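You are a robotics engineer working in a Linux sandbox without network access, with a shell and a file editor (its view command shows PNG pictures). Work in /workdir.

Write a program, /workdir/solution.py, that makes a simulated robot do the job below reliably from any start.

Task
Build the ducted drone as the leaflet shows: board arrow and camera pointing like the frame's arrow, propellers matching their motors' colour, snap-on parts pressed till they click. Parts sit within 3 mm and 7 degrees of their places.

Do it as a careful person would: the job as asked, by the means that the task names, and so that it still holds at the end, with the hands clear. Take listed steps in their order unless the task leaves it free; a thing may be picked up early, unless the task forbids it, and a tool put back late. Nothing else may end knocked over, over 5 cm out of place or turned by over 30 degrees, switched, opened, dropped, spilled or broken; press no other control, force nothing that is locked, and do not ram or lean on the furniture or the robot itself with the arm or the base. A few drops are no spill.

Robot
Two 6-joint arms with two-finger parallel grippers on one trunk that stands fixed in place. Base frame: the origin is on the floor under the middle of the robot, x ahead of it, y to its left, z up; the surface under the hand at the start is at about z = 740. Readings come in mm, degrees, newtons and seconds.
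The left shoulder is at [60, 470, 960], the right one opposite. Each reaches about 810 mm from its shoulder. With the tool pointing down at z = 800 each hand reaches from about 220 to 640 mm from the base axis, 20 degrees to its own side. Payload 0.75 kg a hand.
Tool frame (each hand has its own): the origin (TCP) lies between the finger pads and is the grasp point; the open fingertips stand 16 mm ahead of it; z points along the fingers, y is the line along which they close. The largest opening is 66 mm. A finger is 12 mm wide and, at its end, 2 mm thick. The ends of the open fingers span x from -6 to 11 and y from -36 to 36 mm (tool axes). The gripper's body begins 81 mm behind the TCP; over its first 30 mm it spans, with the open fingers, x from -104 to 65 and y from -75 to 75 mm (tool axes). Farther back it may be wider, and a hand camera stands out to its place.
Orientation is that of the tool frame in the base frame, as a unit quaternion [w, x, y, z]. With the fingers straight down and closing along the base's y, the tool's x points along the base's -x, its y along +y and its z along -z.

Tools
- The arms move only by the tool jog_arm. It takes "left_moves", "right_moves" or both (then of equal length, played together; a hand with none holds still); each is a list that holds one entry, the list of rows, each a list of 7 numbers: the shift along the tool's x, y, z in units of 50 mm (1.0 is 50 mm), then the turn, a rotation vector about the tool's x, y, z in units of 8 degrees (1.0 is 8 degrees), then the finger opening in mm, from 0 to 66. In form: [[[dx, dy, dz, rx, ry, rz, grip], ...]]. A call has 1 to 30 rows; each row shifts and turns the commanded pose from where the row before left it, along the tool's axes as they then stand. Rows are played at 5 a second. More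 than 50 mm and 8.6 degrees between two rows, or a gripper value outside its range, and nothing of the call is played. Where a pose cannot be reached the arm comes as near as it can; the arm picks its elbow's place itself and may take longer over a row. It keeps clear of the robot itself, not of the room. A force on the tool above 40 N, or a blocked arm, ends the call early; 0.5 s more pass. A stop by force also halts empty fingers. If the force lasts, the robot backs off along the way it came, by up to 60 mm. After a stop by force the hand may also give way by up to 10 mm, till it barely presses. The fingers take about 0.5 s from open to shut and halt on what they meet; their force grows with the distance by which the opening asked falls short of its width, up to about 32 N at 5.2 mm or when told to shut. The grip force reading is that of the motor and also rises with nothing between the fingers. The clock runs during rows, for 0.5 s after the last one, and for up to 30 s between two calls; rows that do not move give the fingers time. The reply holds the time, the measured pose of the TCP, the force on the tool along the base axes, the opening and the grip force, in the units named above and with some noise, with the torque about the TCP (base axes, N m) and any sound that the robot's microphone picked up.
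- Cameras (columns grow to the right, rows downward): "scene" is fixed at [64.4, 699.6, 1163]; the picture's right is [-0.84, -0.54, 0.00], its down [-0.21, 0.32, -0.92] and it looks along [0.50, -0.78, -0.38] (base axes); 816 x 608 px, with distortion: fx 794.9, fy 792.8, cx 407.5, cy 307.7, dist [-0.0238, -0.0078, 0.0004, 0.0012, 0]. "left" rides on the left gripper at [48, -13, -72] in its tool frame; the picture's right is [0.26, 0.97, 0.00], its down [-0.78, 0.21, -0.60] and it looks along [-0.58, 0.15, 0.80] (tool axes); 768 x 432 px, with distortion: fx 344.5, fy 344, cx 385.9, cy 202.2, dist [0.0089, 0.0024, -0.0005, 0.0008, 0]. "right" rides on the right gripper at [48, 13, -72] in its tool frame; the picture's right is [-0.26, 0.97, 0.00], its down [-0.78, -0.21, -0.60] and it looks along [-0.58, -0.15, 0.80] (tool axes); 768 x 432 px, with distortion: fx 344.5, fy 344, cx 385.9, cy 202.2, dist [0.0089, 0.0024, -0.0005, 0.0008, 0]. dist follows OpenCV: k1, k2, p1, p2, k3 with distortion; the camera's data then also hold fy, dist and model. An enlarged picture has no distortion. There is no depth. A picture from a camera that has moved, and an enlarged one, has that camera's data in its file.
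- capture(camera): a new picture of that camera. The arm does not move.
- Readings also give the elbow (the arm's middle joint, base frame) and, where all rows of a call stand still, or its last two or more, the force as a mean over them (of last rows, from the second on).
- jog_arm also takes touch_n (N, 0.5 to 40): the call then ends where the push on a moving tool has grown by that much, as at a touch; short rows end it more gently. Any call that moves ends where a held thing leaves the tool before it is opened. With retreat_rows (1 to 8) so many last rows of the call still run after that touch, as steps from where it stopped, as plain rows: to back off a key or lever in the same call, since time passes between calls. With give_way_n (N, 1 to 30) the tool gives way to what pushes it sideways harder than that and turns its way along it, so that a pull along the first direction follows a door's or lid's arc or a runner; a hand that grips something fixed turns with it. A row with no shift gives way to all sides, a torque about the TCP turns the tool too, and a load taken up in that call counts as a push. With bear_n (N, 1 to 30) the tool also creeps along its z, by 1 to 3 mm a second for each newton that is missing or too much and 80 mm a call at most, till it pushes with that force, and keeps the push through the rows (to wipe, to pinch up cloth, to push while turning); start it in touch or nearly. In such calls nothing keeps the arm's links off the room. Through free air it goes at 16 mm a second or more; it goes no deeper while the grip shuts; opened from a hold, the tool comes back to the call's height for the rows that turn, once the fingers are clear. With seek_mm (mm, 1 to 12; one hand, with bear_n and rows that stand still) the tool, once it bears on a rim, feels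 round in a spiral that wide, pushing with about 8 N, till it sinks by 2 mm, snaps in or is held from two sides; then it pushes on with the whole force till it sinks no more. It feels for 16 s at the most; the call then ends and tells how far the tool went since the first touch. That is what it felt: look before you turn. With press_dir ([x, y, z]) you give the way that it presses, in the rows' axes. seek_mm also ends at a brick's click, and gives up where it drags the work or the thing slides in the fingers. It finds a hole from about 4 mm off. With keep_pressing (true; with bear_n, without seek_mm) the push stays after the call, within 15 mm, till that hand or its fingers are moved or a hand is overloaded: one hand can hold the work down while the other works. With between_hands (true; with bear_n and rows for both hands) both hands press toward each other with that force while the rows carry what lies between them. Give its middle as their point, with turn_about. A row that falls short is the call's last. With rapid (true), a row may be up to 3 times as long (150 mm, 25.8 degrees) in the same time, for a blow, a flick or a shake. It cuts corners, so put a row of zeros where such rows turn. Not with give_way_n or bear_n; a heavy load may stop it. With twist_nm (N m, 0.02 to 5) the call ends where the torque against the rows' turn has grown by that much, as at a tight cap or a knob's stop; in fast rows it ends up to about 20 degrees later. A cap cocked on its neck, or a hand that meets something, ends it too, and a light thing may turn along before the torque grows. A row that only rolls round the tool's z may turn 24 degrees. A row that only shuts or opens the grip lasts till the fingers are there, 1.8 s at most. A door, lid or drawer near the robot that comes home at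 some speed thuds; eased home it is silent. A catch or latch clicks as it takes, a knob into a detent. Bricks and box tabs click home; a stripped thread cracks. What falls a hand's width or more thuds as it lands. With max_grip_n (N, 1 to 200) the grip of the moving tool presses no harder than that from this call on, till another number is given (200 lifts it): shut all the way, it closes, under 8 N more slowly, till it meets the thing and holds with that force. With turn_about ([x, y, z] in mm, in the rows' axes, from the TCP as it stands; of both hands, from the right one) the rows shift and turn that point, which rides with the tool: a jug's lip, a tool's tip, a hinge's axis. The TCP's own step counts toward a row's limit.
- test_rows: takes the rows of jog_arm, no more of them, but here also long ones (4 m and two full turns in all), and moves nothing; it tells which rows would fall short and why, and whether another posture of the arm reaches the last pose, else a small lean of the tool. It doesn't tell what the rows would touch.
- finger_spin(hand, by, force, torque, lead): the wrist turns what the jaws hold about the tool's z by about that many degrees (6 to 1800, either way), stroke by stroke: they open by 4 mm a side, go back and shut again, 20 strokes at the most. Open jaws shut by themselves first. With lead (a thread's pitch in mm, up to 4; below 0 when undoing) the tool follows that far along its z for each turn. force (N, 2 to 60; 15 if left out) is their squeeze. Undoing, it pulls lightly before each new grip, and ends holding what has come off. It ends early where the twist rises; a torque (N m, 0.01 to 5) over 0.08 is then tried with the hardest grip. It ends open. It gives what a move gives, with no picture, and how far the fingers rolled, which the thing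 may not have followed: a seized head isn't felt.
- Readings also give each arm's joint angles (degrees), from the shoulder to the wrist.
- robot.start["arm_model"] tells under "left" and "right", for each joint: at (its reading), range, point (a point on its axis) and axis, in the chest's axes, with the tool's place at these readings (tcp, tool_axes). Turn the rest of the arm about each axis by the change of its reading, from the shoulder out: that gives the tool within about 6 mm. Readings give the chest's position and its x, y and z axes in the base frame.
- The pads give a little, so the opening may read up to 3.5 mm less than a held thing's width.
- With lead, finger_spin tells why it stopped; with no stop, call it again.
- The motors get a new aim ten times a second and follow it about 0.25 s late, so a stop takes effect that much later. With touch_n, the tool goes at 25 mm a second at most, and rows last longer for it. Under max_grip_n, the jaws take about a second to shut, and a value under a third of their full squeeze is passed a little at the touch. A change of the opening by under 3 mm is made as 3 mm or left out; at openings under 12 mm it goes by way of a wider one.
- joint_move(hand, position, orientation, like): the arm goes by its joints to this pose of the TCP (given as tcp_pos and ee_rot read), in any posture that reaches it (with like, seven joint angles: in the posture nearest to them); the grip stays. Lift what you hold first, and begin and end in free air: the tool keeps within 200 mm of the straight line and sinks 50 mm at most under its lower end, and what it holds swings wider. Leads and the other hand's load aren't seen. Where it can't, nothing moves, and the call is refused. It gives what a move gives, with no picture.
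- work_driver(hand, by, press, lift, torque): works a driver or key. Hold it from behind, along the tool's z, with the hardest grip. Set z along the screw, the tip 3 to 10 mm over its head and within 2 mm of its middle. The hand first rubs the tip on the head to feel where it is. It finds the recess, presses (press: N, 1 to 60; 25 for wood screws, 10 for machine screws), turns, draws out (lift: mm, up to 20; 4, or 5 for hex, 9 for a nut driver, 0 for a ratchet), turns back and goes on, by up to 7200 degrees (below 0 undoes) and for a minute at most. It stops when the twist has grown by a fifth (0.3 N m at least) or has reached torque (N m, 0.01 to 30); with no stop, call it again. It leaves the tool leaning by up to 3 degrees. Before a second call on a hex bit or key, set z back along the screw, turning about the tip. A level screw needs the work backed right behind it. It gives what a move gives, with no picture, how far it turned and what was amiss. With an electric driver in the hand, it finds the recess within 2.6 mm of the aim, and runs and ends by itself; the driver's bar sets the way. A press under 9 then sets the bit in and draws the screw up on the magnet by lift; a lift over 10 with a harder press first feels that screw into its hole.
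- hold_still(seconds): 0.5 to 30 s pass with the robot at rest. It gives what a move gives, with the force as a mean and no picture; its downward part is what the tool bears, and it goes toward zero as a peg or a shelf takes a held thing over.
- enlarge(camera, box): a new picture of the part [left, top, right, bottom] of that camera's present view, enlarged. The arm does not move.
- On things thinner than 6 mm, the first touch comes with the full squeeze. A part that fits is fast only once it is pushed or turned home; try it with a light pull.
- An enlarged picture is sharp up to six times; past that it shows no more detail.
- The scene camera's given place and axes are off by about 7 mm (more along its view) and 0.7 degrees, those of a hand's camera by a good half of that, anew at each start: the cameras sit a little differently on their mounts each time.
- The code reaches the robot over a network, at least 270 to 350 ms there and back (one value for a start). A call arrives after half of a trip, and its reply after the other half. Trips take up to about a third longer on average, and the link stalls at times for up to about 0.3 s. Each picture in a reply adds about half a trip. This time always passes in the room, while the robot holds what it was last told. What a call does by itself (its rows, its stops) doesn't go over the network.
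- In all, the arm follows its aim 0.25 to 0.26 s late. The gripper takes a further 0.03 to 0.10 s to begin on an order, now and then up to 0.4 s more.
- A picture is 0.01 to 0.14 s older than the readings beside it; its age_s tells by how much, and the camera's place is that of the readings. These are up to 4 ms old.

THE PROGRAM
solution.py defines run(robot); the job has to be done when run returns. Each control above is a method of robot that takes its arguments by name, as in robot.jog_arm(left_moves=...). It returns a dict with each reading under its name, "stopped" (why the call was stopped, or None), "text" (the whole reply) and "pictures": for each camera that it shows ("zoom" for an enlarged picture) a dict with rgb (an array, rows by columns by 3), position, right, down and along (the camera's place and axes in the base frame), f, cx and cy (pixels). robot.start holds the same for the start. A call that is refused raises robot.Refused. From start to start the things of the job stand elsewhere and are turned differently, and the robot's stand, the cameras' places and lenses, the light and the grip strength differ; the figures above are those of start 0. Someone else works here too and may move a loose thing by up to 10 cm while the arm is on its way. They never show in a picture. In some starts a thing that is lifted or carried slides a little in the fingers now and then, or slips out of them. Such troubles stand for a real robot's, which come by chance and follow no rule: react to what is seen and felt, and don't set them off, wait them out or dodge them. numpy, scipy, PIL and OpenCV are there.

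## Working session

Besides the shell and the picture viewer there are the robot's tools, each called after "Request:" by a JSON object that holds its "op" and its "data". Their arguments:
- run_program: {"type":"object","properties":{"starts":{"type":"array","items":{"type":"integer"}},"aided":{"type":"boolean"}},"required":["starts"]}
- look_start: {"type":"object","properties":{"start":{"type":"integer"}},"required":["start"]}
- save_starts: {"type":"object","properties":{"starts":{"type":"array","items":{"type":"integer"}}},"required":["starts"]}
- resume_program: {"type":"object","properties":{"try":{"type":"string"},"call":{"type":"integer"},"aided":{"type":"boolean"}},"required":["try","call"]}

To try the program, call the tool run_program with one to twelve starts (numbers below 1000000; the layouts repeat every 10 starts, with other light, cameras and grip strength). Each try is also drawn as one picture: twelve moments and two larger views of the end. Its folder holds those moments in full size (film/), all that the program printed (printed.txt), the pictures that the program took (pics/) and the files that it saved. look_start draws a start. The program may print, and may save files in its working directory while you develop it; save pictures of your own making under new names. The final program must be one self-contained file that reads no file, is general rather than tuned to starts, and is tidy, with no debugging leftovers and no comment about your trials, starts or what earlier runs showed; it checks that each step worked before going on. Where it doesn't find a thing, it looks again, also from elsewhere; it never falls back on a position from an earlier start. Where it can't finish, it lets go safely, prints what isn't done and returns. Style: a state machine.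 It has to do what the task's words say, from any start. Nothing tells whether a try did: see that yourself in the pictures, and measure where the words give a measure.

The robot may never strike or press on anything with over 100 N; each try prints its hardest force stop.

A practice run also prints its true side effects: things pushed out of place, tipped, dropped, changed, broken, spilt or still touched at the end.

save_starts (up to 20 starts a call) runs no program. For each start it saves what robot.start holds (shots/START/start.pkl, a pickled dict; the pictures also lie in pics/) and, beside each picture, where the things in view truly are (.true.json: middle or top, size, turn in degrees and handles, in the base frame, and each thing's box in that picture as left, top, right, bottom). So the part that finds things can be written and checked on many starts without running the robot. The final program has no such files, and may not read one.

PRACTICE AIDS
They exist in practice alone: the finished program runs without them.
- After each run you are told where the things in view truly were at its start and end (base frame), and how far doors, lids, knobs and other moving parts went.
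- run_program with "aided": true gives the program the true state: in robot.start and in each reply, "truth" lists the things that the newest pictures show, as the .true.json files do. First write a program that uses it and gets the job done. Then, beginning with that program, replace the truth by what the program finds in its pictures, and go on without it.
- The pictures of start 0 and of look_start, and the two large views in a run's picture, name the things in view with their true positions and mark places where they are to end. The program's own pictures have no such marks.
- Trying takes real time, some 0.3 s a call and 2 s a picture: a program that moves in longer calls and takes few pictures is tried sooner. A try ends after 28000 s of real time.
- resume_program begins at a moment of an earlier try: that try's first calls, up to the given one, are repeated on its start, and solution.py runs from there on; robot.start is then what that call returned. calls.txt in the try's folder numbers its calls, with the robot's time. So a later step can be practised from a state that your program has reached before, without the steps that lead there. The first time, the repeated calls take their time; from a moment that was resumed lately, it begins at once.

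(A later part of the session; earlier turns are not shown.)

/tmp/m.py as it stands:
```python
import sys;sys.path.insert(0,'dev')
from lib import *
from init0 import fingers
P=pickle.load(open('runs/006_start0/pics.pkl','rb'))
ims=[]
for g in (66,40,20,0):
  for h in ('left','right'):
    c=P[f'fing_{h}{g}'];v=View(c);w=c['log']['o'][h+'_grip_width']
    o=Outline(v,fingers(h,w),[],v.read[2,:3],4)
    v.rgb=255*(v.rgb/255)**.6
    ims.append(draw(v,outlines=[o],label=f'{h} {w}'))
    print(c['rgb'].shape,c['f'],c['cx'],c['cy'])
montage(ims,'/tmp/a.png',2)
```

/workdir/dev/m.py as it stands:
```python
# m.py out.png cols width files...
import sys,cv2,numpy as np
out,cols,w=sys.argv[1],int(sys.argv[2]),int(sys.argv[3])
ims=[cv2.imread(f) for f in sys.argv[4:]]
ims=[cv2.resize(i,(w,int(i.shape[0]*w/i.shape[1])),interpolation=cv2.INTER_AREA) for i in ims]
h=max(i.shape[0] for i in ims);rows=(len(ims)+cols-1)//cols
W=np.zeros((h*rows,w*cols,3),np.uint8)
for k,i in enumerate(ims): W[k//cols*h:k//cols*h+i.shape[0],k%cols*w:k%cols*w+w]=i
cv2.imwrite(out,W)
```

```bash
cd /workdir && cat src/d_vision.py; cat dev/x_log.py dev/x_drop.py dev/brief.py
```

```text
# ---------------------------------------------------------------- fitting shapes to pictures

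# For each paint where it faces up: log red/green and log blue/green after white balance, and the spreads of both.
# Then its log brightness on a wall, how much brighter it is where it faces up, and the spread of that.
TINTS = np.array([
    [-0.20, 0.18, 0.18, 0.15, -0.25, 0.0, 0.5],
    [-0.04, 0.06, 0.10, 0.10, -1.1, 0.35, 0.32],
    [0.0, 0.01, 0.06, 0.06, -0.1, 0.3, 0.32],
    [0.60, -0.60, 0.18, 0.33, -0.55, 0.35, 0.32],
    [-0.57, -0.83, 0.20, 0.31, -0.6, 0.3, 0.32],
    [0.22, -1.0, 0.10, 0.38, -0.45, 0.4, 0.32],
    [1.02, 0.08, 0.31, 0.14, -0.5, 0.0, 0.5],
    [-0.48, 0.52, 0.33, 0.26, -0.95, 0.3, 0.32],
    [0.18, -0.55, 0.16, 0.33, -0.9, 0.7, 0.32],
    [-0.02, 0.04, 0.11, 0.11, -0.5, 0.55, 0.32],
    [0.0, 0.04, 0.08, 0.08, -0.1, 0.0, 0.32],
    [-0.10, 0.15, 0.18, 0.20, -1.4, 0.0, 0.6],
])
BOUNCE = (-0.11, 0.12)  # walls take on this much of the mat's blue, give or take half of it
GROUND = 0
SEEN, SURE = 0.4, 0.55  # the least quality of a fit that counts as a sighting, and of one that needs no second look
TRUSTED = 150  # the points of an outline err together, so more than these add no certainty
SIDE = 2.5  # how far beside an edge its two colours are read, in pixels


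def tint(rgb):
    """Log red/green, log blue/green and log brightness."""
    log = np.log(np.maximum(rgb, 0) + 10.0)
    return np.stack([log[..., 0] - log[..., 1], log[..., 2] - log[..., 1], np.log(rgb.mean(-1) + 10.0)], -1)


def sample(image, pixels):
    pixels = pixels.astype(np.float32)
    return cv2.remap(image, pixels[..., 0], pixels[..., 1], cv2.INTER_LINEAR, borderMode=cv2.BORDER_REPLICATE)


def balance(rgb):
    """The gains that make the brighter, nearly colourless parts of a picture grey."""
    pixels = rgb[::3, ::3].reshape(-1, 3).astype(float)
    colour = tint(pixels[(pixels.max(1) < 250) & (pixels.min(1) > 70)])[:, :2]
    grey = np.zeros(2)
    for width in (0.12, 0.1, 0.08, 0.06, 0.05):
        weight = np.exp(-(norm(colour - grey) / width) ** 2)
        grey = weight @ colour / (weight.sum() + 3)
    return np.exp([-grey[0], 0, -grey[1]])


class View:
    """An undistorted picture with the pose that the robot reports for its camera."""

    def __init__(self, picture, gains=(1, 1, 1)):
        self.rgb = cv2.GaussianBlur(picture["rgb"].astype(np.float32), (0, 0), 0.6) * np.float32(gains)
        self.height, self.width = self.rgb.shape[:2]
        self.f, self.centre = picture["f"], np.array([picture["cx"], picture["cy"]])
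        u, _, v = np.linalg.svd(np.c_[picture["right"], picture["down"], picture["along"]])
        self.read = pose(picture["position"], u @ v)

    def project(self, points):
        return points[..., :2] / np.maximum(points[..., 2:], 1.0) * self.f + self.centre

    def ray(self, pixels):
        flat = (np.asarray(pixels, float) - self.centre) / self.f
        return np.concatenate([flat, np.ones_like(flat[..., :1])], -1)

    def contains(self, pixels, margin=0):
        return ((pixels > margin) & (pixels < np.array([self.width, self.height]) - 1 - margin)).all(-1)

    def reduced(self, factor):
        """A smaller and softer copy."""
        small = copy.copy(self)
        small.rgb = cv2.resize(self.rgb, None, fx=factor, fy=factor, interpolation=cv2.INTER_AREA)
        small.rgb = cv2.GaussianBlur(small.rgb, (0, 0), 0.8)
        small.height, small.width = small.rgb.shape[:2]
        small.f, small.centre = self.f * factor, (self.centre + 0.5) * factor - 0.5
        return small


def cast(view, bodies, pixels):
    """What the rays through these pixels meet first: its depth, body number, paint and normal."""
    corners, normals, paints, owners = [], [], [], []
    for number, (shape, T) in enumerate(bodies):
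        tri, normal = carry(T, shape.points)[shape.triangles], shape.normals @ T[:3, :3].T
        keep = ((tri[:, 0] * normal).sum(1) < 0) & (tri[..., 2].min(1) > 1)
        corners.append(tri[keep])
        normals.append(normal[keep])
        paints.append(shape.paints[keep])
        owners.append(np.full(keep.sum(), number))
    corners, normals, paints, owners = map(np.concatenate, (corners, normals, paints, owners))
    flat = view.project(corners)
    low, high = flat.min(1), flat.max(1)
    order = np.argsort(pixels[:, 0])
    first, last = np.searchsorted(pixels[order, 0], low[:, 0]), np.searchsorted(pixels[order, 0], high[:, 0])
    count = last - first
    t = np.repeat(np.arange(len(flat)), count)
    p = order[np.arange(count.sum()) - np.repeat(np.cumsum(count) - count - first, count)]
    keep = (pixels[p, 1] >= low[t, 1]) & (pixels[p, 1] <= high[t, 1])
    t, p = t[keep], p[keep]
    a = flat[t] - pixels[p, None]
    b = np.roll(a, -1, 1)
    area = np.roll(a[..., 0] * b[..., 1] - a[..., 1] * b[..., 0], -1, 1)
    keep = ((area <= 0).all(1) | (area >= 0).all(1)) & (np.abs(area.sum(1)) > 1e-9)
    t, p, area = t[keep], p[keep], area[keep]
    z = area.sum(1) / (area / corners[t, :, 2]).sum(1)
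    depth, owner = np.full(len(pixels), 1e6), np.full(len(pixels), -1)
    paint, normal = np.full(len(pixels), GROUND), np.zeros((len(pixels), 3))
    far_first = np.argsort(-z)
    t, p = t[far_first], p[far_first]
    depth[p], owner[p], paint[p], normal[p] = z[far_first], owners[t], paints[t], normals[t]
    return depth, owner, paint, normal


class Outline:
    """Points on the visible edges of some bodies, with the paint expected on either side of each.

    Their clarity is low where edges crowd, within one paint, and beside a slanting face that mirrors its surroundings.
    """

    def __init__(self, view, bodies, others, up, spacing):
        found = [self.candidates(view, shape, T, spacing) for shape, T in bodies]
        points, across, self.edge, self.share = (np.concatenate(part) for part in zip(*found))
        self.body = np.concatenate([np.full(len(f[0]), i) for i, f in enumerate(found)])
        pixels = view.project(points)
        probes = np.concatenate([pixels, pixels - SIDE * across, pixels + SIDE * across])
        depth, owner, paint, normal = (np.reshape(a, (3, len(points)) + a.shape[1:])
                                       for a in cast(view, bodies + others, probes))
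        hidden = (depth[0] < points[:, 2] - 0.8) | ((owner[1:] >= len(bodies)) & (depth[1:] < points[:, 2])).any(0)
        rise = np.where(owner[1:] < 0, 1.0, np.maximum(normal[1:] @ up, 0))
        shade = TINTS[paint[1:], 4] + TINTS[paint[1:], 5] * rise
        distinct = (paint[1] != paint[2]) | ((np.abs(rise[0] - rise[1]) > 0.55) & (shade[0] != shade[1]))
        keep = ~hidden & distinct
        self.points, self.across, self.pixels = points[keep], across[keep], pixels[keep]
        self.paint, self.rise, self.step = paint[1:, keep], rise[:, keep], (shade[1] - shade[0])[keep]
        facing = np.where(owner[1:] < 0, 1.0, -(normal[1:] * unit(points)).sum(-1)).min(0)
        crowd = cKDTree(self.pixels).query_ball_point(self.pixels, 0.8 * spacing, return_length=True)
        self.clarity = (np.clip(facing / 0.35, 0.3, 1) * np.where(paint[1] == paint[2], 0.5, 1))[keep] / crowd
        self.edge, self.share, self.body = self.edge[keep], self.share[keep], self.body[keep]

    @staticmethod
    def candidates(view, shape, T, spacing):
        ends = carry(T, shape.points)[shape.edges]
        front = np.einsum("ekj,ej->ek", shape.edge_normals @ T[:3, :3].T, ends.mean(1)) < 0
        wanted = (front[:, 0] != front[:, 1]) | (shape.sharp & front.any(1))
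        index = np.flatnonzero(wanted & (ends[..., 2].min(1) > 5))
        flat = view.project(ends[index])
        along = flat[:, 1] - flat[:, 0]
        length = np.minimum(norm(along), 1500) + 1e-6
        total = np.cumsum(length)
        marks = np.arange(spacing / 2, length.sum(), spacing)
        which = np.minimum(np.searchsorted(total, marks), len(total) - 1)
        share = 1 - (total[which] - marks) / length[which]
        edge = index[which]
        points = ends[edge, 0] + share[:, None] * (ends[edge, 1] - ends[edge, 0])
        across = unit(along[which])[:, ::-1] * [1, -1]
        keep = view.contains(view.project(points), 4)
        return points[keep], across[keep], edge[keep], share[keep]

    def suits(self, left, right):
        """From 0 to 1: how well the tints on the two sides of each point agree with the paints."""
        doubt = np.where(self.paint[0] == self.paint[1], 0.2, np.hypot(*TINTS[self.paint, 6]))
        misfit = ((right[..., 2] - left[..., 2] - self.step[:, None]) / doubt[:, None]) ** 2
        for seen, paint, rise in zip((left, right), self.paint[..., None], self.rise[..., None]):
            for k in (0, 1):
                bounce = BOUNCE[k] * (1 - rise)
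                misfit += ((seen[..., k] - TINTS[paint, k] - bounce) / (TINTS[paint, k + 2] + np.abs(bounce) / 2)) ** 2
        return 1 / (1 + (misfit / 9) ** 2)

    def search(self, view, reach):
        """Across each point: the offsets of the picture's edges, and how well each suits the paints."""
        side = int(2 * SIDE)
        offsets = np.arange(-2 * reach - side, 2 * reach + side + 1) / 2
        rgb = sample(view.rgb, self.pixels[:, None] + offsets[:, None] * self.across[:, None])
        slope = norm(rgb[:, 2:] - rgb[:, :-2])
        before, here, after = (slope[:, side - 1 + k:slope.shape[1] - side + 1 + k] for k in (-1, 0, 1))
        peak = (here > before) & (here >= after)
        bend = np.minimum(before + after - 2 * here, -1e-6)
        place = offsets[side:-side] + 0.25 * np.where(peak, (before - after) / bend, 0)
        colour = tint(rgb)
        contrast = here / (rgb[:, side:-side].mean(-1) + 30)
        merit = peak * contrast ** 2 / (contrast ** 2 + 0.08 ** 2)
        merit *= self.suits(colour[:, :-2 * side], colour[:, 2 * side:])
        best = np.argsort(-merit, 1)[:, :4]
        return np.take_along_axis(place, best, 1), np.take_along_axis(merit, best, 1)

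    def agreement(self, hits):
        """The share of the points that were found, and that of the edges of the weakest direction."""
        angles = np.arange(6) * np.pi / 6
        weights = self.clarity[:, None] * (self.across @ [np.cos(angles), np.sin(angles)]) ** 2
        shares = hits @ weights / (weights.sum(0) + 0.5)
        return float(np.sqrt(shares.mean() * shares.min()))

    def jacobian(self, view, points):
        """How far each point moves across its edge for a step of the point itself."""
        z = points[:, 2:]
        return view.f / z * np.c_[self.across, -(self.across * points[:, :2] / z).sum(1)]


def matches(places, merits, moved, width):
    """Soft choice among each point's edges: the weight of the point and its remaining offset."""
    offset = places - moved[:, None]
    weight = merits / (1 + (offset / width) ** 2) ** 2
    weight /= weight.sum(1, keepdims=True) + 0.1
    return weight.sum(1), (weight * offset).sum(1) / (weight.sum(1) + 1e-9)


class Fit:
    """The pose of a rigid group of shapes in a camera's frame that best explains a picture.

    members are (shape, pose in the group), others are (shape, pose in the camera's frame) and only hide.
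    The guess counts as a measurement with the given covariance.
    """

    def __init__(self, view, members, guess, covariance, others, up, reaches=(20, 8, 4), start=None):
        self.pose = guess if start is None else start
        self.covariance, self.quality, self.count = covariance, 0.0, 0
        belief = np.linalg.inv(covariance)
        for reach in reaches:
            outline = Outline(view, [(shape, self.pose @ T) for shape, T in members], others, up,
                              3.0 if reach < 6 else 4.5)
            self.count = len(outline.points)
            if self.count < 12:
                self.quality = 0.0
                return
            places, merits = outline.search(view, reach)
            local = carry(inverse(self.pose), outline.points)
            for width in np.geomspace(reach / 1.5, max(reach / 6, 0.8), 8):
                points = carry(self.pose, local)
                moved = ((view.project(points) - outline.pixels) * outline.across).sum(1)
                weight, offset = matches(places, merits, moved, width)
                J = outline.jacobian(view, points)
                J = np.c_[J, np.cross(points - self.pose[:3, 3], J)]
                weight = weight / (1.5 * width) ** 2 * min(1, TRUSTED / self.count)
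                information = J.T @ (J * weight[:, None]) + belief
                pull = J.T @ (weight * offset) + belief @ gap(guess, self.pose)
                self.pose = nudged(self.pose, np.linalg.solve(information, pull))
            self.covariance = np.linalg.inv(information)
            self.hits = (merits * (np.abs(places - moved[:, None]) < 1.5)).max(1)
            self.outline, self.quality = outline, outline.agreement(self.hits)


def scan(view, members, guesses, others, up, span, density=1.4, known=()):
    """Slide each guess across the picture by up to span mm. Gives (score, number, pose), the best first.

    The picture is reduced to density pixels per mm. Edges that the known bodies account for count little.
    """
    depth = max(guesses[0][2, 3], 40)
    view = view.reduced(min(1.0, density * depth / view.f))
    colour, fresh = tint(view.rgb), np.ones(view.rgb.shape[:2], np.float32)
    for x, y in Outline(view, known, others, up, 1.5).pixels.round().astype(int) if known else ():
        fresh[y - 1:y + 2, x - 1:x + 2] = 0.25
    steps = np.arange(-int(span * view.f / depth / 2) - 1, int(span * view.f / depth / 2) + 2) * 2.0
    shifts = np.stack(np.meshgrid(steps, steps), -1).reshape(-1, 2)
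    shifts = shifts[norm(shifts) <= steps[-1] + 1]
    results = []
    for number, guess in enumerate(guesses):
        outline = Outline(view, [(shape, guess @ T) for shape, T in members], others, up, 5.0)
        if len(outline.points) < 8:
            continue
        pixels = outline.pixels[:, None] + shifts
        left, right = (sample(colour, pixels + side * SIDE * outline.across[:, None]) for side in (-0.8, 0.8))
        contrast = ((right - left) ** 2).sum(-1)
        merit = contrast / (contrast + 0.12 ** 2) * outline.suits(left, right) * sample(fresh, pixels)
        score = outline.clarity @ merit / (outline.clarity.sum() + 3)
        best = np.argmax(score * (1 - 0.15 * (norm(shifts) / steps[-1]) ** 2))
        middle = view.project(guess[:3, 3])
        swing = aligning(unit(view.ray(middle)), unit(view.ray(middle + shifts[best])))
        results.append((score[best], number, pose(swing @ guess[:3, 3], guess[:3, :3])))
    return sorted(results, key=lambda result: -result[0])
# ---- development logging (not part of the final program)
import pickle, time, traceback, sys, os
np.set_printoptions(precision=2, suppress=True, linewidth=200)
_U=np.array([1,1,1,DEG,DEG,DEG]); _LOG=dict(n=0,calls=0,items=[],truth={},fits=[],moves=[])
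DROPS=globals().get('DROPS',{})
_Fit=Fit
class Fit(_Fit):
    def __init__(s,view,members,guess,covariance,others,up,*a,**k):
        _Fit.__init__(s,view,members,guess,covariance,others,up,*a,**k);s.guess=guess;s.args=(members,covariance,others,up);_LOG['fits'].append(s)
def _draw(view,fit,label):
    im=np.clip(view.rgb,0,255).astype(np.uint8)[...,::-1].copy()
    if fit is not None and hasattr(fit,'outline'):
        for p,h in zip(fit.outline.pixels,fit.hits): cv2.circle(im,(int(p[0]*8),int(p[1]*8)),6,(0,255,0) if h>.35 else (255,0,255),-1,cv2.LINE_AA,3)
    cv2.putText(im,label,(4,18),0,.6,(0,255,255),2,cv2.LINE_AA);return im
_NAMES={id(k.shape):k.name for k in KINDS}
for _s in (-1,1): _NAMES[id(FINGERS[_s])]=('finger',_s);_NAMES[id(KNUCKLES[_s])]=('knuckle',_s)
_track=Bench.track
def _t(s,hand,view,part,span=0.0,*a,**k):
    _LOG['fits']=[];ok=_track(s,hand,view,part,span,*a,**k);fs=_LOG['fits'];_LOG['n']+=1;n=_LOG['n']
    f=max(fs,key=lambda f:f.quality,default=None);where='hand' if part.holder is hand else 'table' if part.holder is None else 'on'
    lab=f"{n} c{_LOG['calls']} {hand.side[0]} {part.kind.name} {where} {'ok' if ok else 'FAIL'} "+'/'.join(f'{g.quality:.2f}' for g in fs)
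    if f is not None:
        st=gap(f.pose,f.guess);R=hand.camera()[:3,:3];C=R@f.covariance[:3,:3]@R.T
        print(f"  [{lab}] n={f.count} span={span} step",R@st[:3],R@st[3:]/DEG,'sd',np.sqrt(np.diag(C)),f"m={st@np.linalg.solve(f.args[1],st):.0f}",*(('held',gap(part.local(),_JOB.errand.grip.held)/_U) if where=='hand' else ()))
        _LOG['items'].append(dict(n=n,call=view.call,gains=hand.gains,kind=part.kind.name,where=where,ok=ok,pose=f.pose,guess=f.guess,cov=f.args[1],up=f.args[3],q=f.quality,count=f.count,side=hand.side,
            members=[(_NAMES.get(id(a)),T) for a,T in f.args[0]],others=[(_NAMES.get(id(a)),T) for a,T in f.args[2]]))
    else: print(f"  [{lab}]")
    cv2.imwrite(f'v{n:03d}.jpg',_draw(view,f,lab),[cv2.IMWRITE_JPEG_QUALITY,88]);return ok
Bench.track=_t
_pic=Hand.picture
def _p(s,*a,**k):
    v=_pic(s,*a,**k);v.call=_LOG['calls'];return v
Hand.picture=_p
_scan=scan
_cal=Hand.calibrate
def _c(s):
    _LOG['fits']=[];r=_cal(s);fs=_LOG['fits'];n=len(fs)//4
    print('  CAL',s.side,r,sorted({f'{b.quality:.1f}/{a.quality:.1f}/{a.pose[2,3]:.0f}' for a,b in zip(fs[2:3*n:3],fs[3*n:])})[::-1][:4],s.belief[s,'mount']/_U);return r
Hand.calibrate=_c
def _near(part,T):
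    c=carry(T,part.kind.middle);key=part.kind.name.split()[-1]
    ts=[t for t in _LOG['truth'].values() if key in t['name'] and (key=='duct' or 'duct' not in t['name'].split())]
    t=min(ts,key=lambda t:norm(c-t['centre']),default=None)
    return f"at {c.round()} lean {lean_of(T)/DEG:.0f}"+(f" | truth {t['centre']} tilt {t['tilt']}" if t else '')
_try=Bench.try_pose
def _tp(s,hand,view,part,*a):
    _LOG['fits']=[];r=_try(s,hand,view,part,*a);_LOG.setdefault('trials',[]).append((r[0],r[1],_LOG['fits'][-1],view));return r
Bench.try_pose=_tp
def _report(name):
    g=getattr(Bench,name)
    def f(s,hand,part,x):
        _LOG['trials']=[];t0=time.process_time();_save(_JOB,f"state_{_LOG['calls']}_{name}.pkl");pickle.dump(x,open(f"arg_{_LOG['calls']}_{name}.pkl",'wb'));r=g(s,hand,part,x)
        for view in dict.fromkeys(t[3] for t in _LOG['trials']):
            ts=sorted([t for t in _LOG['trials'] if t[3] is view],key=lambda t:-t[0]);_LOG['n']+=1;q,T,fit,_=ts[0]
            lab=f"{_LOG['n']} c{view.call} {name} {part.kind.name} "+' '.join(f'{t[0]:.2f}/{lean_of(t[1])/DEG:.0f}' for t in ts[:5])
            print(f"  HUNT [{lab}]",_near(part,T),f'cpu {time.process_time()-t0:.0f}');cv2.imwrite(f"v{_LOG['n']:03d}.jpg",_draw(view,fit,lab),[cv2.IMWRITE_JPEG_QUALITY,88])
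        if name=='confirm': print('  areas',_LOG.get('areas'))
        if name=='confirm': print('  HUNT ->',_near(part,part.pose()) if part in s.parts else 'rejected')
        return r
    setattr(Bench,name,f)
_report('suspect');_report('confirm')
_mp=Bench.mispainted
def _m(s,hand,view,part,poses):
    r=_mp(s,hand,view,part,poses);_LOG['areas']=[f'{a:.2f}/{lean_of(T)/DEG:.0f}' for a,T in zip((r-r.min())/500,poses)];return r
Bench.mispainted=_m
_or=Bench.orient
def _o(s,hand,part):
    _or(s,hand,part);print('   votes',part.kind.name,_LOG['areas'],part.oriented)
Bench.orient=_o
_take=Seat.take
def _tk(s,part,frame):
    if s.part is None: print('   seated',part.kind.name,s.clicked,np.array(s.miss(inverse(frame.pose())@part.pose())))
    _take(s,part,frame)
Seat.take=_tk
_ex=Bench.examine
def _e(s,*a):
    _LOG['ex']=True;r=_ex(s,*a);_LOG['ex']=False;return r
Bench.examine=_e
_glide=Way.glide
def _g(w,height,**k):
    c=_LOG['calls'];tr=[];st=w.standing
    def s2():
        far,a=st();b=turn(-w.hand.bearing(w.goal[:3,3])*UP)@a;tr.append(f"{far:.1f}({b[0]:.1f},{b[1]:.1f})");return far,a
    w.standing=s2;r=_glide(w,height,**k)
    print(f"   glide to {height:.1f} c{c}:",' '.join(tr),'ang',gap(w.goal,w.hand.pose()@w.probe)[3:]/DEG);return r
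Way.glide=_g
_bear=Arm.bear
def _b(s,force,probe):
    a=s.read;r=_bear(s,force,probe);Rm=turn(-UP*s.bearing(a[:3,3]))
    print(f"   bear c{_LOG['calls']} moved",Rm@gap(s.read,a)[:3],'F',Rm@np.array(s.reply.get(s.side+'_mean force') or s.reply[s.side+'_force']),s.width,s.sounds);return r
Arm.bear=_b
def _reg():
    R={k:v for k,v in globals().items() if isinstance(v,type) and v.__module__==Job.__module__}
    for k in KINDS:
        R[k.name]=k
        for i,g in enumerate(k.grips): R[f'{k.name}/{i}']=g
    return R
def _save(job,path):
    ids={id(v):k for k,v in _reg().items()}
    class P(pickle.Pickler):
        def persistent_id(s,o): return 'robot' if isinstance(o,_R) else 'array' if isinstance(o,np.ndarray) and o.size>200000 else ids.get(id(o))
    P(open(path,'wb')).dump(job)
def _load(path,robot):
    R=dict(_reg(),robot=robot,array=None)
    class U(pickle.Unpickler):
        def persistent_load(s,k): return R[k]
        def find_class(s,m,n): return getattr(robot,'Refused',Trouble) if n.endswith('Refused') else globals()[n] if n in globals() and not m.startswith(('numpy','scipy')) else pickle.Unpickler.find_class(s,m,n)
    return U(open(path,'rb')).load()
class _R:
    def __init__(s,r): s.r=r;s.start=r.start;s.Refused=r.Refused
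    def __getattr__(s,n):
        def f(**k):
            key=next((a for a in k if a.endswith('_moves')),None);left=_LOG.get('drop')
            if key and left is not None and _LOG['state'] in('carry','align','put_away') and k[key][0][0][6]==0:
                rows=k[key][0];_LOG['drop']-=sum(norm(r[:3])*50 for r in rows)
                if _LOG['drop']<0:
                    i=int(np.searchsorted(np.cumsum([norm(r[:3])*50 for r in rows]),left));w=min(_JOB.active.width+9,66);_LOG['drop']=None
                    up=_JOB.active.read[2,:3]*_RNG.uniform(*globals().get('LIFT',(0,0)))/150;tw=_RNG.normal(0,globals().get('TWIST',0),2)/24
                    rows=rows[:i]+[[*up.tolist(),*tw.clip(-.7,.7).tolist(),0,0]]*3+[r[:6]+[w] for r in (rows[i:i+2]+[[0]*7]*3)[:4]]
                    s.r.jog_arm(**{key:[rows[-30:]]});o=dict(s.r.jog_arm(**{key:[[[0]*7]*3]}));_LOG['calls']+=2;o['stopped']='INJECTED: the held thing left the tool'
                    print(f"  !c{_LOG['calls']} drop",_JOB.errand.part.kind.name,_JOB.errand.part.place().round());return o
            o=getattr(s.r,n)(**k);_LOG['calls']+=1
            if o.get('truth'): _LOG['truth']={(t['name'],tuple(t['centre'])):t for t in o['truth']}
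            if n!='enlarge':
                ex=[l for l in o['text'].split('\n') if l.strip() and not l.strip().startswith(('t:','left_','right_','chest','stops so far','right joints','left joints'))]
                if ex or o['stopped']: print(f"  !c{_LOG['calls']}",o['stopped'],ex)
                _LOG['moves'].append((_LOG['calls'],n,k,{a:b for a,b in o.items() if a not in('pictures','truth','text')}))
            return o
        return f
def _wrap(name):
    g=getattr(Job,name)
    def f(s):
        e=s.errand;x='';_LOG['state']=name
        if time.process_time()>globals().get('CPU',700) or _LOG['calls']>globals().get('CALLS',2600): raise RuntimeError('Error: dev limit')
        if name=='grasp':
            _LOG['drop']=None
            if _RNG.random()<DROPS.get(e.part.kind.name.split()[-1],0) and _LOG.setdefault('drops',[]).count(e.part.kind.name.split()[-1])<(3 if e.part.kind.count>1 else 2):
                goal=(s.frame.pose()@e.seat.place if e.seat else e.spot)[:3,3];d=norm((goal-e.part.place())[:2])
                _LOG['drop']=_RNG.uniform(25,d+150+110*bool(e.seat));_LOG['drops'].append(e.part.kind.name.split()[-1])
        if name=='approach':
            t=e.part.pose()@e.grip.tool;r,l=e.hand.attitude(t)
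            x=f"{e.hand.side} {e.part.kind.name} at {e.part.place()[:2]} roll {r/DEG:.0f} lean {norm(l)/DEG:.0f} cost {e.grip.cost:.1f} q {(e.hand.solve(t)/DEG).round()} -> {'seat' if e.seat else (e.spot[:2,3],round(lean_of(e.spot)/DEG))}"+(f" TUMBLED {lean_of(e.part.pose())/DEG:.0f} w {e.grip.width} slack {Room(s.bench,e.part).slack(e.hand,t,e.grip):.1f}" if not e.part.standing else '')
        if name=='choose' and not _LOG.get('shown'):
            _LOG['shown']=1;print([(p.kind.name[:6],*p.place()[:2].round().tolist(),round(yaw_of(p.pose())/DEG+90)) for p in s.bench.parts])
        if name in('choose','align','press','check','inspect','recover'): _save(s,f"state_{_LOG['calls']}.pkl")
        print(f"{name.upper()} c{_LOG['calls']} t={s.right.reply['t']} cpu={time.process_time():.0f} {x}");return g(s)
    f.__name__=name;setattr(Job,name,f)
for _n in 'calibrate survey choose approach grasp carry set_down align press check finish recover inspect confirm orient put_away give_up abandon'.split():
    if hasattr(Job,_n): _wrap(_n)
def run(robot):
    global _JOB,_RNG
    _RNG=np.random.default_rng(int(abs(robot.start.get('right_tcp_pos',[0])[0]*10+[*robot.start['pictures'].values(),dict(position=[0])][0]['position'][0]*100)))
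    so=sys.stdout;sys.stdout=open('log.txt','w',buffering=1)
    try:
        if 'RESUME' in globals():
            _JOB=_load(RESUME[0],_R(robot));_LOG['calls']=int(RESUME[0].split('_')[-1][:-4]);_JOB.run(getattr(_JOB,RESUME[1]))
        else: _JOB=Job(_R(robot));_JOB.run()
    except Exception: traceback.print_exc(file=sys.stdout)
    for h in (_JOB.left,_JOB.right): print(h.side,_JOB.bench.belief[h,'joints']/DEG)
    sys.stdout.close();sys.stdout=so
    pickle.dump(dict(items=_LOG['items'],moves=_LOG['moves']),open('log.pkl','wb'))
    L=open('log.txt').read().split('\n');print('\n'.join(l[:160] for l in L if 'Setback' in l and 'INJ' not in l or 'is built' in l or 'No grip' in l or 'Not found' in l or 'Error' in l or 'Refused' in l or 'ot done' in l)[-700:])
DROPS=dict(frame=0,board=.6,canopy=.6,duct=.15,propeller=.4,battery=.9,antenna=.9);LIFT=(15,50);TWIST=12
import sys,re
for run in sys.argv[1:]:
    print('==',run)
    for l in open(f'/workdir/runs/{run}/log.txt'):
        l=l.rstrip()
        if l.startswith('APPROACH'): print(re.sub(r' t=\S+ cpu=\S+| cost \S+ q \[.*?\]','',l))
        elif re.search('votes|seated|rouble|Error|pop|thud|ot done',l): print(l[:150])
        elif l.startswith('  !') and 'snap' not in l: print(l[:130])
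        elif l.startswith(('ALIGN','RECOVER')): print(l.split(' t=')[0])
        elif 'FAIL' in l and 'span=10' not in l: print(l[:70])
        elif 'ok' in l and ('span=16' in l or 'span=8' in l): print(re.sub(r' sd \[.*?\]','',l)[:170])
```

```bash
cd /workdir && ls runs | tail -20; for r in 025_start22 025_start33; do echo == $r; grep -n -B14 -A12 "Setback: the duct is not" runs/$r/log.txt | cut -c1-220; done
```

```text
020_start21
020_start26
020_start29
021_start21
022_start21
022_start22
022_start23
022_start24
022_start25
022_start29
023_start23
024_start23
025_start22
025_start27
025_start28
025_start30
025_start31
025_start33
025_start36
025_start39
== 025_start22
224-  [94 c514 r frame table ok 0.71] n=726 span=0.0 step [0.76 0.05 0.39] [-0.02 -0.1   0.23] sd [0.07 0.09 0.2 ] m=1
225-  [95 c515 r duct on ok 0.85] n=1516 span=0.0 step [ 0.09 -0.03  0.46] [-0.1  -0.11 -0.38] sd [0.05 0.04 0.1 ] m=0
226-   seated duct True [0.15 0.22 0.39]
227-CHOOSE c515 t=718.8 cpu=41 
228-APPROACH c515 t=718.8 cpu=41 left duct at [653.42  88.74] roll 109 lean 22 cost 4.2 q [-29.  67.  37.  -9.  56. 115.] -> (array([320.,   0.]), 0)
229-  [96 c519 l duct table ok 0.64/0.52/0.60] n=1224 span=24.979779114531357 step [-0.15 -1.19  0.36] [-0.18  0.    0.  ] sd [0.09 0.18 0.2 ] m=0
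230-GRASP c519 t=723.2 cpu=42 
231-   glide to 26.0 c520: 34.5(-0.1,-1.1) 32.4(-0.1,-1.2) 30.6(-1.6,-0.9) 29.0(-1.1,0.5) 29.7(-2.7,1.4) 27.3(-1.4,1.1) 26.5(-1.6,1.0) ang [ 0.01  0.31 -0.2 ]
232-  [97 c527 l duct table ok 0.69] n=1296 span=0.0 step [-0.08 -0.12  0.22] [-0.11  0.   -0.04] sd [0.06 0.11 0.12] m=2
233-   glide to 12.0 c527: 26.2(-0.8,1.5) 24.5(-0.7,0.5) 22.8(0.0,0.2) 21.3(0.2,0.1) 14.3(3.3,-0.7) 12.9(0.2,0.1) 12.2(0.1,-0.0) ang [-0.05  0.22 -0.33]
234-   glide to 0.0 c533: 12.2(0.1,-0.0) 10.4(-0.4,-0.1) 7.3(0.6,-0.7) 5.1(0.3,0.7) 3.5(-0.1,1.2) 2.4(0.5,1.2) -0.2(-0.6,1.2) ang [-0.16  0.2  -0.23]
235-CARRY c540 t=723.2 cpu=42 
236-  [98 c544 l duct hand FAIL 0.35] n=1079 span=0.0 step [-0.87  0.01 -0.32] [-0.24  1.57 -3.81] sd [0.1  0.12 0.2 ] m=2 held [0. 0. 0. 0. 0. 0.]
237-  [99 c545 l duct hand FAIL 0.16/0.12/0.18] n=883 span=8 step [-0.86  0.27 -0.45] [-0.81 -0.75 -1.6 ] sd [0.12 0.17 0.27] m=0 held [0. 0. 0. 0. 0. 0.]
238:Setback: the duct is not seen in the hand
239-RECOVER c545 t=723.2 cpu=42 
240-  [100 c546 l duct hand FAIL 0.35] n=1078 span=0.0 step [-0.88 -0.   -0.35] [-0.23  1.59 -3.82] sd [0.1  0.12 0.21] m=1 held [0. 0. 0. 0. 0. 0.]
241-  [101 c547 l duct hand FAIL 0.18/0.13/0.15] n=1015 span=8 step [-1.93 -0.06 -2.7 ] [-3.45  0.07 -2.25] sd [0.16 0.17 0.28] m=2 held [0. 0. 0. 0. 0. 0.]
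242-SURVEY c549 t=723.2 cpu=43 
243-  HUNT [102 c554 suspect duct 0.42/2 0.36/3 0.36/0 0.30/3 0.30/10] at [321.  -0. 747.] lean 2 cpu 49
244-  HUNT [103 c555 suspect duct 0.13/131 0.11/132 0.11/132 0.10/132 0.10/132] at [163. -20. 788.] lean 131 cpu 49
245-  HUNT [104 c556 suspect duct 0.09/155 0.09/155 0.08/154 0.08/156 0.00/7] at [422. 204. 772.] lean 155 cpu 49
246-  HUNT [105 c557 suspect duct 0.09/156 0.08/154 0.08/153 0.07/153 0.00/5] at [461. 199. 775.] lean 156 cpu 49
247-CONFIRM c557 t=788.4 cpu=92 
248-  [106 c559 r duct table ok 0.49] n=1698 span=0.0 step [0.01 0.01 0.12] [-0.08  0.06 -0.07] sd [0.08 0.1  0.21] m=0
249-  HUNT [107 c559 confirm duct 0.49/0 0.45/1] at [320.  -2. 753.] lean 0 cpu 1
250-  areas ['0.01/0', '0.00/1']
== 025_start33
226-  [98 c505 r frame table ok 0.71] n=641 span=0.0 step [ 1.29 -0.89 -0.02] [-0.03 -0.05 -0.13] sd [0.07 0.08 0.21] m=1
227-  [99 c506 r duct on ok 0.82] n=1493 span=0.0 step [-0.06 -0.06  0.11] [-0.05  0.03 -0.02] sd [0.05 0.04 0.1 ] m=0
228-   seated duct True [0.06 0.03 0.06]
229-CHOOSE c506 t=724.5 cpu=42 
230-APPROACH c506 t=724.5 cpu=43 left duct at [627.   105.29] roll 66 lean 15 cost 3.0 q [-37.  65.  39.   7.  63.  61.] -> (array([320.,   0.]), 0)
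231-  [100 c510 l duct table ok 0.71/0.54/0.56] n=1259 span=22.360982809840593 step [-0.62 -2.53 -0.94] [-0.36 -0.15 -0.06] sd [0.13 0.1  0.18] m=2
232-GRASP c510 t=729.0 cpu=43 
233-   glide to 26.0 c511: 34.0(-0.8,-0.5) 32.5(-1.1,-0.3) 31.0(-0.4,-0.1) 29.3(-0.8,-0.0) 26.0(0.6,0.2) ang [-0.19 -0.1   0.12]
234-  [101 c516 l duct table ok 0.73] n=1283 span=0.0 step [ 0.38 -0.44 -0.75] [-0.2  -0.11 -0.04] sd [0.09 0.06 0.12] m=2
235-   glide to 12.0 c516: 26.5(1.4,-0.2) 24.9(-1.6,0.6) 24.7(-1.7,0.5) 23.7(-1.5,0.3) 21.3(-0.6,0.3) 17.1(1.5,0.7) 14.2(0.7,-0.1) 12.3(0.2,0.1) ang [-0.05  0.1   0.12]
236-   glide to 0.0 c523: 12.3(0.2,0.1) 10.4(0.9,0.2) 8.0(0.0,-0.5) 6.1(0.5,-0.2) 4.3(0.7,-0.2) 2.4(-0.0,-0.0) 0.1(-0.3,0.4) ang [-0.12  0.18  0.11]
237-CARRY c530 t=729.0 cpu=43 
238-  [102 c534 l duct hand FAIL 0.40] n=964 span=0.0 step [ 0.68 -0.07 -1.49] [-0.6  -0.24  1.49] sd [0.06 0.11 0.16] m=2 held [0. 0. 0. 0. 0. 0.]
239-  [103 c535 l duct hand FAIL 0.39/0.26/0.26] n=922 span=8 step [ 0.69 -0.04 -1.53] [-0.67 -0.33  1.56] sd [0.07 0.12 0.19] m=0 held [0. 0. 0. 0. 0. 0.]
240:Setback: the duct is not seen in the hand
241-RECOVER c535 t=729.0 cpu=44 
242-  [104 c536 l duct hand FAIL 0.41] n=957 span=0.0 step [ 0.68 -0.09 -1.54] [-0.63 -0.25  1.5 ] sd [0.06 0.11 0.16] m=0 held [0. 0. 0. 0. 0. 0.]
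243-  [105 c537 l duct hand FAIL 0.38/0.26/0.17] n=925 span=8 step [ 0.69 -0.03 -1.53] [-0.64 -0.33  1.55] sd [0.07 0.12 0.19] m=0 held [0. 0. 0. 0. 0. 0.]
244-SURVEY c539 t=729.0 cpu=44 
245-  [106 c542 r antenna table FAIL ]
246-  HUNT [107 c544 suspect duct 0.39/1 0.38/1 0.33/1 0.33/1 0.32/0] at [332.  -0. 747.] lean 1 cpu 41
247-  HUNT [108 c545 suspect duct 0.03/51 0.02/73 0.02/73 0.02/73 0.02/73] at [336.  98. 784.] lean 51 cpu 41
248-  HUNT [109 c546 suspect duct 0.03/51 0.03/51 0.02/71 0.02/71 0.02/72] at [335.  97. 786.] lean 51 cpu 41
249-  HUNT [110 c547 suspect duct 0.03/50 0.03/51 0.03/50 0.02/73 0.02/75] at [335.  97. 787.] lean 50 cpu 41
250-CONFIRM c547 t=790.1 cpu=85 
251-  [111 c549 r duct table ok 0.48] n=1721 span=0.0 step [ 0.15 -0.1   0.84] [ 0.01  0.1  -0.  ] sd [0.09 0.09 0.22] m=1
252-  HUNT [112 c549 confirm duct 0.51/1] at [331.  -2. 753.] lean 1 cpu 0
```

```bash
cd /workdir && grep -h "duct hand" runs/025_*/log.txt runs/022_*/log.txt | grep "^  \[[0-9]* c[0-9]* l" | cut -c1-70
```

```text
  [98 c544 l duct hand FAIL 0.35] n=1079 span=0.0 step [-0.87  0.01 -0
  [99 c545 l duct hand FAIL 0.16/0.12/0.18] n=883 span=8 step [-0.86  
  [100 c546 l duct hand FAIL 0.35] n=1078 span=0.0 step [-0.88 -0.   -
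  [101 c547 l duct hand FAIL 0.18/0.13/0.15] n=1015 span=8 step [-1.93
  [80 c395 l duct hand FAIL 0.16] n=1074 span=0.0 step [ 0.26 -0.21  0
  [81 c396 l duct hand ok 0.41/0.26/0.27] n=991 span=8 step [ 1.33 -1.
  [107 c612 l duct hand FAIL 0.47] n=1079 span=0.0 step [ 0.6   0.67 -
  [108 c613 l duct hand ok 0.45/0.47/0.44] n=988 span=8 step [ 0.6   0
  [96 c513 l duct hand FAIL 0.48] n=1043 span=0.0 step [ 1.97 -0.76  1
  [97 c514 l duct hand ok 0.52/0.52/0.37] n=905 span=8 step [ 2.   -0.
  [109 c635 l duct hand FAIL 0.42] n=1136 span=0.0 step [ 0.1  -0.11 -
  [110 c636 l duct hand ok 0.45/0.29/0.32] n=1049 span=8 step [ 0.12 -
  [98 c490 l duct hand ok 0.55] n=1099 span=0.0 step [0.11 0.07 0.05] 
  [111 c602 l duct hand FAIL 0.53] n=705 span=0.0 step [0.11 0.33 2.99
  [112 c603 l duct hand ok 0.54/0.54/0.54] n=665 span=8 step [0.07 0.3
  [93 c441 l duct hand ok 0.58] n=1100 span=0.0 step [ 0.48 -0.1   1.6
  [105 c549 l duct hand ok 0.58] n=701 span=0.0 step [-0.06  0.36  1.5
  [90 c426 l duct hand ok 0.56] n=1107 span=0.0 step [ 0.08 -0.5  -0.0
  [102 c534 l duct hand FAIL 0.40] n=964 span=0.0 step [ 0.68 -0.07 -1
  [103 c535 l duct hand FAIL 0.39/0.26/0.26] n=922 span=8 step [ 0.69 
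  [104 c536 l duct hand FAIL 0.41] n=957 span=0.0 step [ 0.68 -0.09 -1
  [105 c537 l duct hand FAIL 0.38/0.26/0.17] n=925 span=8 step [ 0.69 
  [97 c409 l duct hand FAIL 0.45] n=1200 span=0.0 step [ 0.24 -0.27 -0
  [98 c410 l duct hand ok 0.47/0.34/0.36] n=1095 span=8 step [ 0.26 -0
  [115 c553 l duct hand FAIL 0.51] n=1049 span=0.0 step [ 1.18  0.61 -
  [116 c554 l duct hand ok 0.54/0.34/0.53] n=976 span=8 step [ 1.18  0
  [95 c506 l duct hand ok 0.57] n=1093 span=0.0 step [ 0.02 -0.01 -0.0
  [107 c616 l duct hand FAIL 0.49] n=895 span=0.0 step [ 0.14 -0.24 -0
  [108 c617 l duct hand ok 0.48/0.34/0.33] n=858 span=8 step [ 0.16 -0
  [83 c451 l duct hand FAIL 0.51] n=1160 span=0.0 step [ 1.56 -0.7   1
  [84 c452 l duct hand ok 0.54/0.40/0.38] n=1025 span=8 step [ 1.56 -0
  [96 c562 l duct hand FAIL 0.49] n=751 span=0.0 step [0.27 0.45 0.17]
  [97 c563 l duct hand ok 0.50/0.50/0.30] n=703 span=8 step [0.27 0.46
  [102 c452 l duct hand FAIL 0.49] n=1242 span=0.0 step [-0.27 -1.49  
  [103 c453 l duct hand ok 0.49/0.35/0.20] n=1138 span=8 step [-0.28 -
  [116 c572 l duct hand FAIL 0.51] n=1206 span=0.0 step [ 0.67  0.66 -
  [117 c573 l duct hand ok 0.50/0.32/0.31] n=1104 span=8 step [ 0.66  
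  [82 c390 l duct hand ok 0.58] n=1158 span=0.0 step [0.01 0.12 0.33] 
  [108 c620 l duct hand FAIL 0.54] n=1085 span=0.0 step [-0.05  0.45 -
  [109 c621 l duct hand ok 0.55/0.34/0.55] n=979 span=8 step [-0.07  0
  [109 c478 l duct hand FAIL 0.48] n=1191 span=0.0 step [ 0.32 -0.94 -
  [110 c479 l duct hand ok 0.51/0.38/0.37] n=1075 span=8 step [ 0.31 -
  [123 c604 l duct hand FAIL 0.31] n=1000 span=0.0 step [-1.19  1.39 -
  [124 c605 l duct hand ok 0.53/0.32/0.53] n=923 span=8 step [-1.24  1
  [110 c552 l duct hand FAIL 0.46] n=1153 span=0.0 step [ 0.25 -0.1  -
  [111 c553 l duct hand ok 0.47/0.36/0.35] n=1039 span=8 step [ 0.26 -
  [124 c665 l duct hand FAIL 0.45] n=962 span=0.0 step [-0.36  0.09  0
  [125 c666 l duct hand ok 0.43/0.30/0.27] n=925 span=8 step [-0.27  0
```

```bash
cd /workdir && grep -l "80 c395 l duct hand" runs/02[25]_*/log.txt; d=$(dirname $(grep -l "80 c395 l duct hand" runs/02[25]_*/log.txt)); grep -A22 "80 c395 l duct hand" $d/log.txt | cut -c1-200; python3 dev/m.py /tmp/a.png 2 760 runs/025_start22/v098.jpg runs/025_start33/v102.jpg $d/v080.jpg $d/v081.jpg; grep -h "l duct table" runs/025_*/log.txt runs/022_*/log.txt | cut -c1-60 | awk '{print $6,$7}' | tr '\n' ';'
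```

```text
runs/025_start27/log.txt
  [80 c395 l duct hand FAIL 0.16] n=1074 span=0.0 step [ 0.26 -0.21  0.02] [2.4  1.28 3.58] sd [0.19 0.11 0.21] m=2 held [0. 0. 0. 0. 0. 0.]
  [81 c396 l duct hand ok 0.41/0.26/0.27] n=991 span=8 step [ 1.33 -1.07  3.13] [ 0.69 -0.72 -1.38] sd [0.13 0.08 0.14] m=1 held [-1.7   0.06 -3.1  -0.98 -0.09  1.37]
SET_DOWN c396 t=504.1 cpu=41 
   glide to -1.0 c397: 8.8(2.0,-2.1) 8.6(1.9,-0.5) 8.6(1.1,-0.3) 8.5(0.8,-0.2) 8.4(-0.8,0.0) ang [0.21 0.13 0.17]
  [82 c405 l duct table ok 0.51/0.40/0.41] n=1085 span=45 step [-0.53  0.16  0.74] [ 0.06 -0.12 -0.16] sd [0.13 0.08 0.26] m=1
SURVEY c405 t=504.1 cpu=42 
CHOOSE c405 t=504.1 cpu=42 
APPROACH c405 t=504.1 cpu=42 right duct at [321.39  -1.66] roll -18 lean 0 cost 0.0 q [ 61.  52.  65.  -0.  62. -18.] -> seat
  [83 c409 r duct table ok 0.56/0.37/0.37] n=1129 span=26.936683840211757 step [ 0.94 -1.59  0.84] [-0.03 -0.   -0.38] sd [0.06 0.07 0.14] m=1
GRASP c409 t=570.5 cpu=43 
   glide to 26.0 c410: 31.8(0.6,-0.5) 31.6(-0.1,0.0) 30.4(-0.4,1.3) 29.9(-0.6,1.2) 27.0(-0.1,0.9) 26.7(-0.1,0.9) ang [-0.29  0.08 -0.38]
  [84 c416 r duct table ok 0.58] n=1422 span=0.0 step [-0.27 -0.12  0.64] [0.   0.05 0.01] sd [0.04 0.04 0.09] m=2
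   glide to 12.0 c416: 27.0(-0.1,1.0) 24.8(-0.2,0.7) 23.8(-0.3,0.8) 21.4(0.0,0.4) 19.9(-0.3,0.4) 17.5(0.4,-0.0) 16.2(-0.0,-0.0) 14.4(-0.2,-0.3) 12.4(-0.2,-0.4) ang [-0.44  0.28 -0.39]
   glide to 0.0 c424: 12.4(-0.2,-0.4) 10.2(-0.1,-0.7) 7.8(-0.2,0.2) 6.2(-0.1,-0.3) 4.2(0.4,-0.0) 2.0(0.8,-0.6) 0.3(0.5,0.5) ang [-0.37  0.18 -0.4 ]
CARRY c431 t=598.2 cpu=43 
  [85 c435 r duct hand FAIL 0.53] n=1204 span=0.0 step [0.49 0.42 0.4 ] [ 0.16  0.32 -0.25] sd [0.07 0.05 0.1 ] m=0 held [0. 0. 0. 0. 0. 0.]
  [86 c436 r duct hand ok 0.52/0.43/0.41] n=1099 span=8 step [0.57 0.39 0.36] [ 0.42  0.59 -0.26] sd [0.07 0.05 0.11] m=0 held [-0.68 -0.06 -0.37 -0.7   0.18  0.26]
ALIGN c436 t=606.2 cpu=43 
  [87 c437 r frame table ok 0.69] n=2216 span=0.0 step [ 0.01 -0.09  0.31] [ 0.01 -0.1  -0.02] sd [0.14 0.08 0.19] m=0
   glide to 30.0 c438: 42.4(0.1,-1.6) 42.1(-0.1,-0.6) 41.5(-0.6,-0.1) 38.6(-0.4,0.2) 36.4(0.6,-0.0) 33.8(0.2,-0.3) 32.7(0.0,0.6) 30.6(-0.2,0.3) ang [-0.51  0.18  0.2 ]
  [88 c446 r duct hand FAIL 0.51] n=1204 span=0.0 step [-0.01  0.03  0.  ] [-0.06 -0.13  0.02] sd [0.06 0.04 0.09] m=0 held [-0.68 -0.06 -0.37 -0.69  0.19  0.26]
  [89 c447 r duct hand ok 0.54/0.43/0.42] n=1114 span=8 step [ 0.01 -0.01 -0.04] [-0.04 -0.15 -0.01] sd [0.08 0.05 0.11] m=0 held [-0.67 -0.08 -0.33 -0.57  0.11  0.27]
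  [90 c448 r frame table ok 0.69] n=1569 span=0.0 step [-0.22  0.21 -0.09] [ 0.02 -0.05  0.  ] sd [0.12 0.07 0.16] m=1
FAIL ];ok 0.61/0.57/0.56];ok 0.52/0.24/0.26];ok 0.59/0.58/0.59];ok 0.64/0.52/0.60];ok 0.69];FAIL ];ok 0.65/0.61/0.63];ok 0.73/0.72/0.58];ok 0.71/0.71/0.59];ok 0.77/0.58/0.57];ok 0.75];ok 0.51/0.40/0.41];ok 0.76/0.52/0.53];ok 0.78];ok 0.54/0.38/0.25];FAIL ];ok 0.74/0.69/0.70];ok 0.78/0.79/0.64];ok 0.74/0.72/0.67];ok 0.80/0.63/0.61];ok 0.79];ok 0.63/0.50/0.47];ok 0.74/0.59/0.60];ok 0.77];ok 0.62/0.48/0.44];FAIL ];ok 0.63/0.59/0.59];ok 0.70/0.70/0.52];ok 0.29/0.52/0.52];ok 0.66/0.66/0.49];ok 0.61];ok 0.56/0.40/0.25];ok 0.78/0.55/0.50];ok 0.76];ok 0.54/0.30/0.26];FAIL ];ok 0.76/0.71/0.70];ok 0.75/0.75/0.75];ok 0.86/0.78/0.61];ok 0.89/0.61/0.58];ok 0.86];ok 0.67/0.46/0.45];ok 0.82/0.55/0.69];ok 0.84];ok 0.62/0.47/0.44];ok 0.65/0.65/0.60];FAIL ];ok 0.67/0.68/0.55];ok 0.71/0.48/0.49];ok 0.62/0.39/0.43];ok 0.66];ok 0.54/0.37/0.36];ok 0.71/0.54/0.56];ok 0.73];FAIL ];ok 0.67/0.64/0.61];ok 0.63/0.63/0.49];ok 0.73/0.56/0.55];ok 0.74/0.53/0.50];ok 0.73];ok 0.53/0.39/0.38];ok 0.70/0.49/0.49];ok 0.74];ok 0.50/0.23/0.36];FAIL ];ok 0.68/0.67/0.70];ok 0.74/0.73/0.73];ok 0.82/0.60/0.61];ok 0.85/0.61/0.60];ok 0.82];ok 0.56/0.39/0.39];ok 0.76/0.62/0.58];ok 0.76];ok 0.60/0.27/0.30];FAIL ];ok 0.68/0.64/0.63];ok 0.69/0.65/0.68];ok 0.80/0.58/0.58];ok 0.85/0.59/0.58];ok 0.82];ok 0.56/0.37/0.37];ok 0.81/0.56/0.65];ok 0.79];ok 0.56/0.29/0.29];FAIL ];ok 0.66/0.65/0.61];ok 0.70/0.70/0.53];ok 0.72/0.51/0.51];ok 0.65/0.46/0.42];ok 0.65];ok 0.53/0.21/0.38];ok 0.77/0.77/0.53];ok 0.74];ok 0.52/0.25/0.36];FAIL ];ok 0.78/0.79/0.74];ok 0.77/0.77/0.72];ok 0.84/0.84/0.63];ok 0.91/0.61/0.60];ok 0.88];ok 0.62/0.44/0.43];ok 0.83/0.58/0.53];ok 0.81];ok 0.66/0.45/0.46];ok 0.74/0.74/0.68];FAIL ];ok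 0.75/0.75/0.57];ok 0.75/0.53/0.55];ok 0.75/0.54/0.51];ok 0.75];ok 0.59/0.43/0.41];ok 0.85/0.54/0.55];ok 0.84];ok 0.57/0.35/0.30];FAIL ];ok 0.62/0.62/0.61];ok 0.61/0.47/0.61];ok 0.73/0.55/0.55];ok 0.74/0.56/0.56];ok 0.75];ok 0.53/0.37/0.36];ok 0.72/0.56/0.58];ok 0.70];ok 0.50/0.28/0.25];
```

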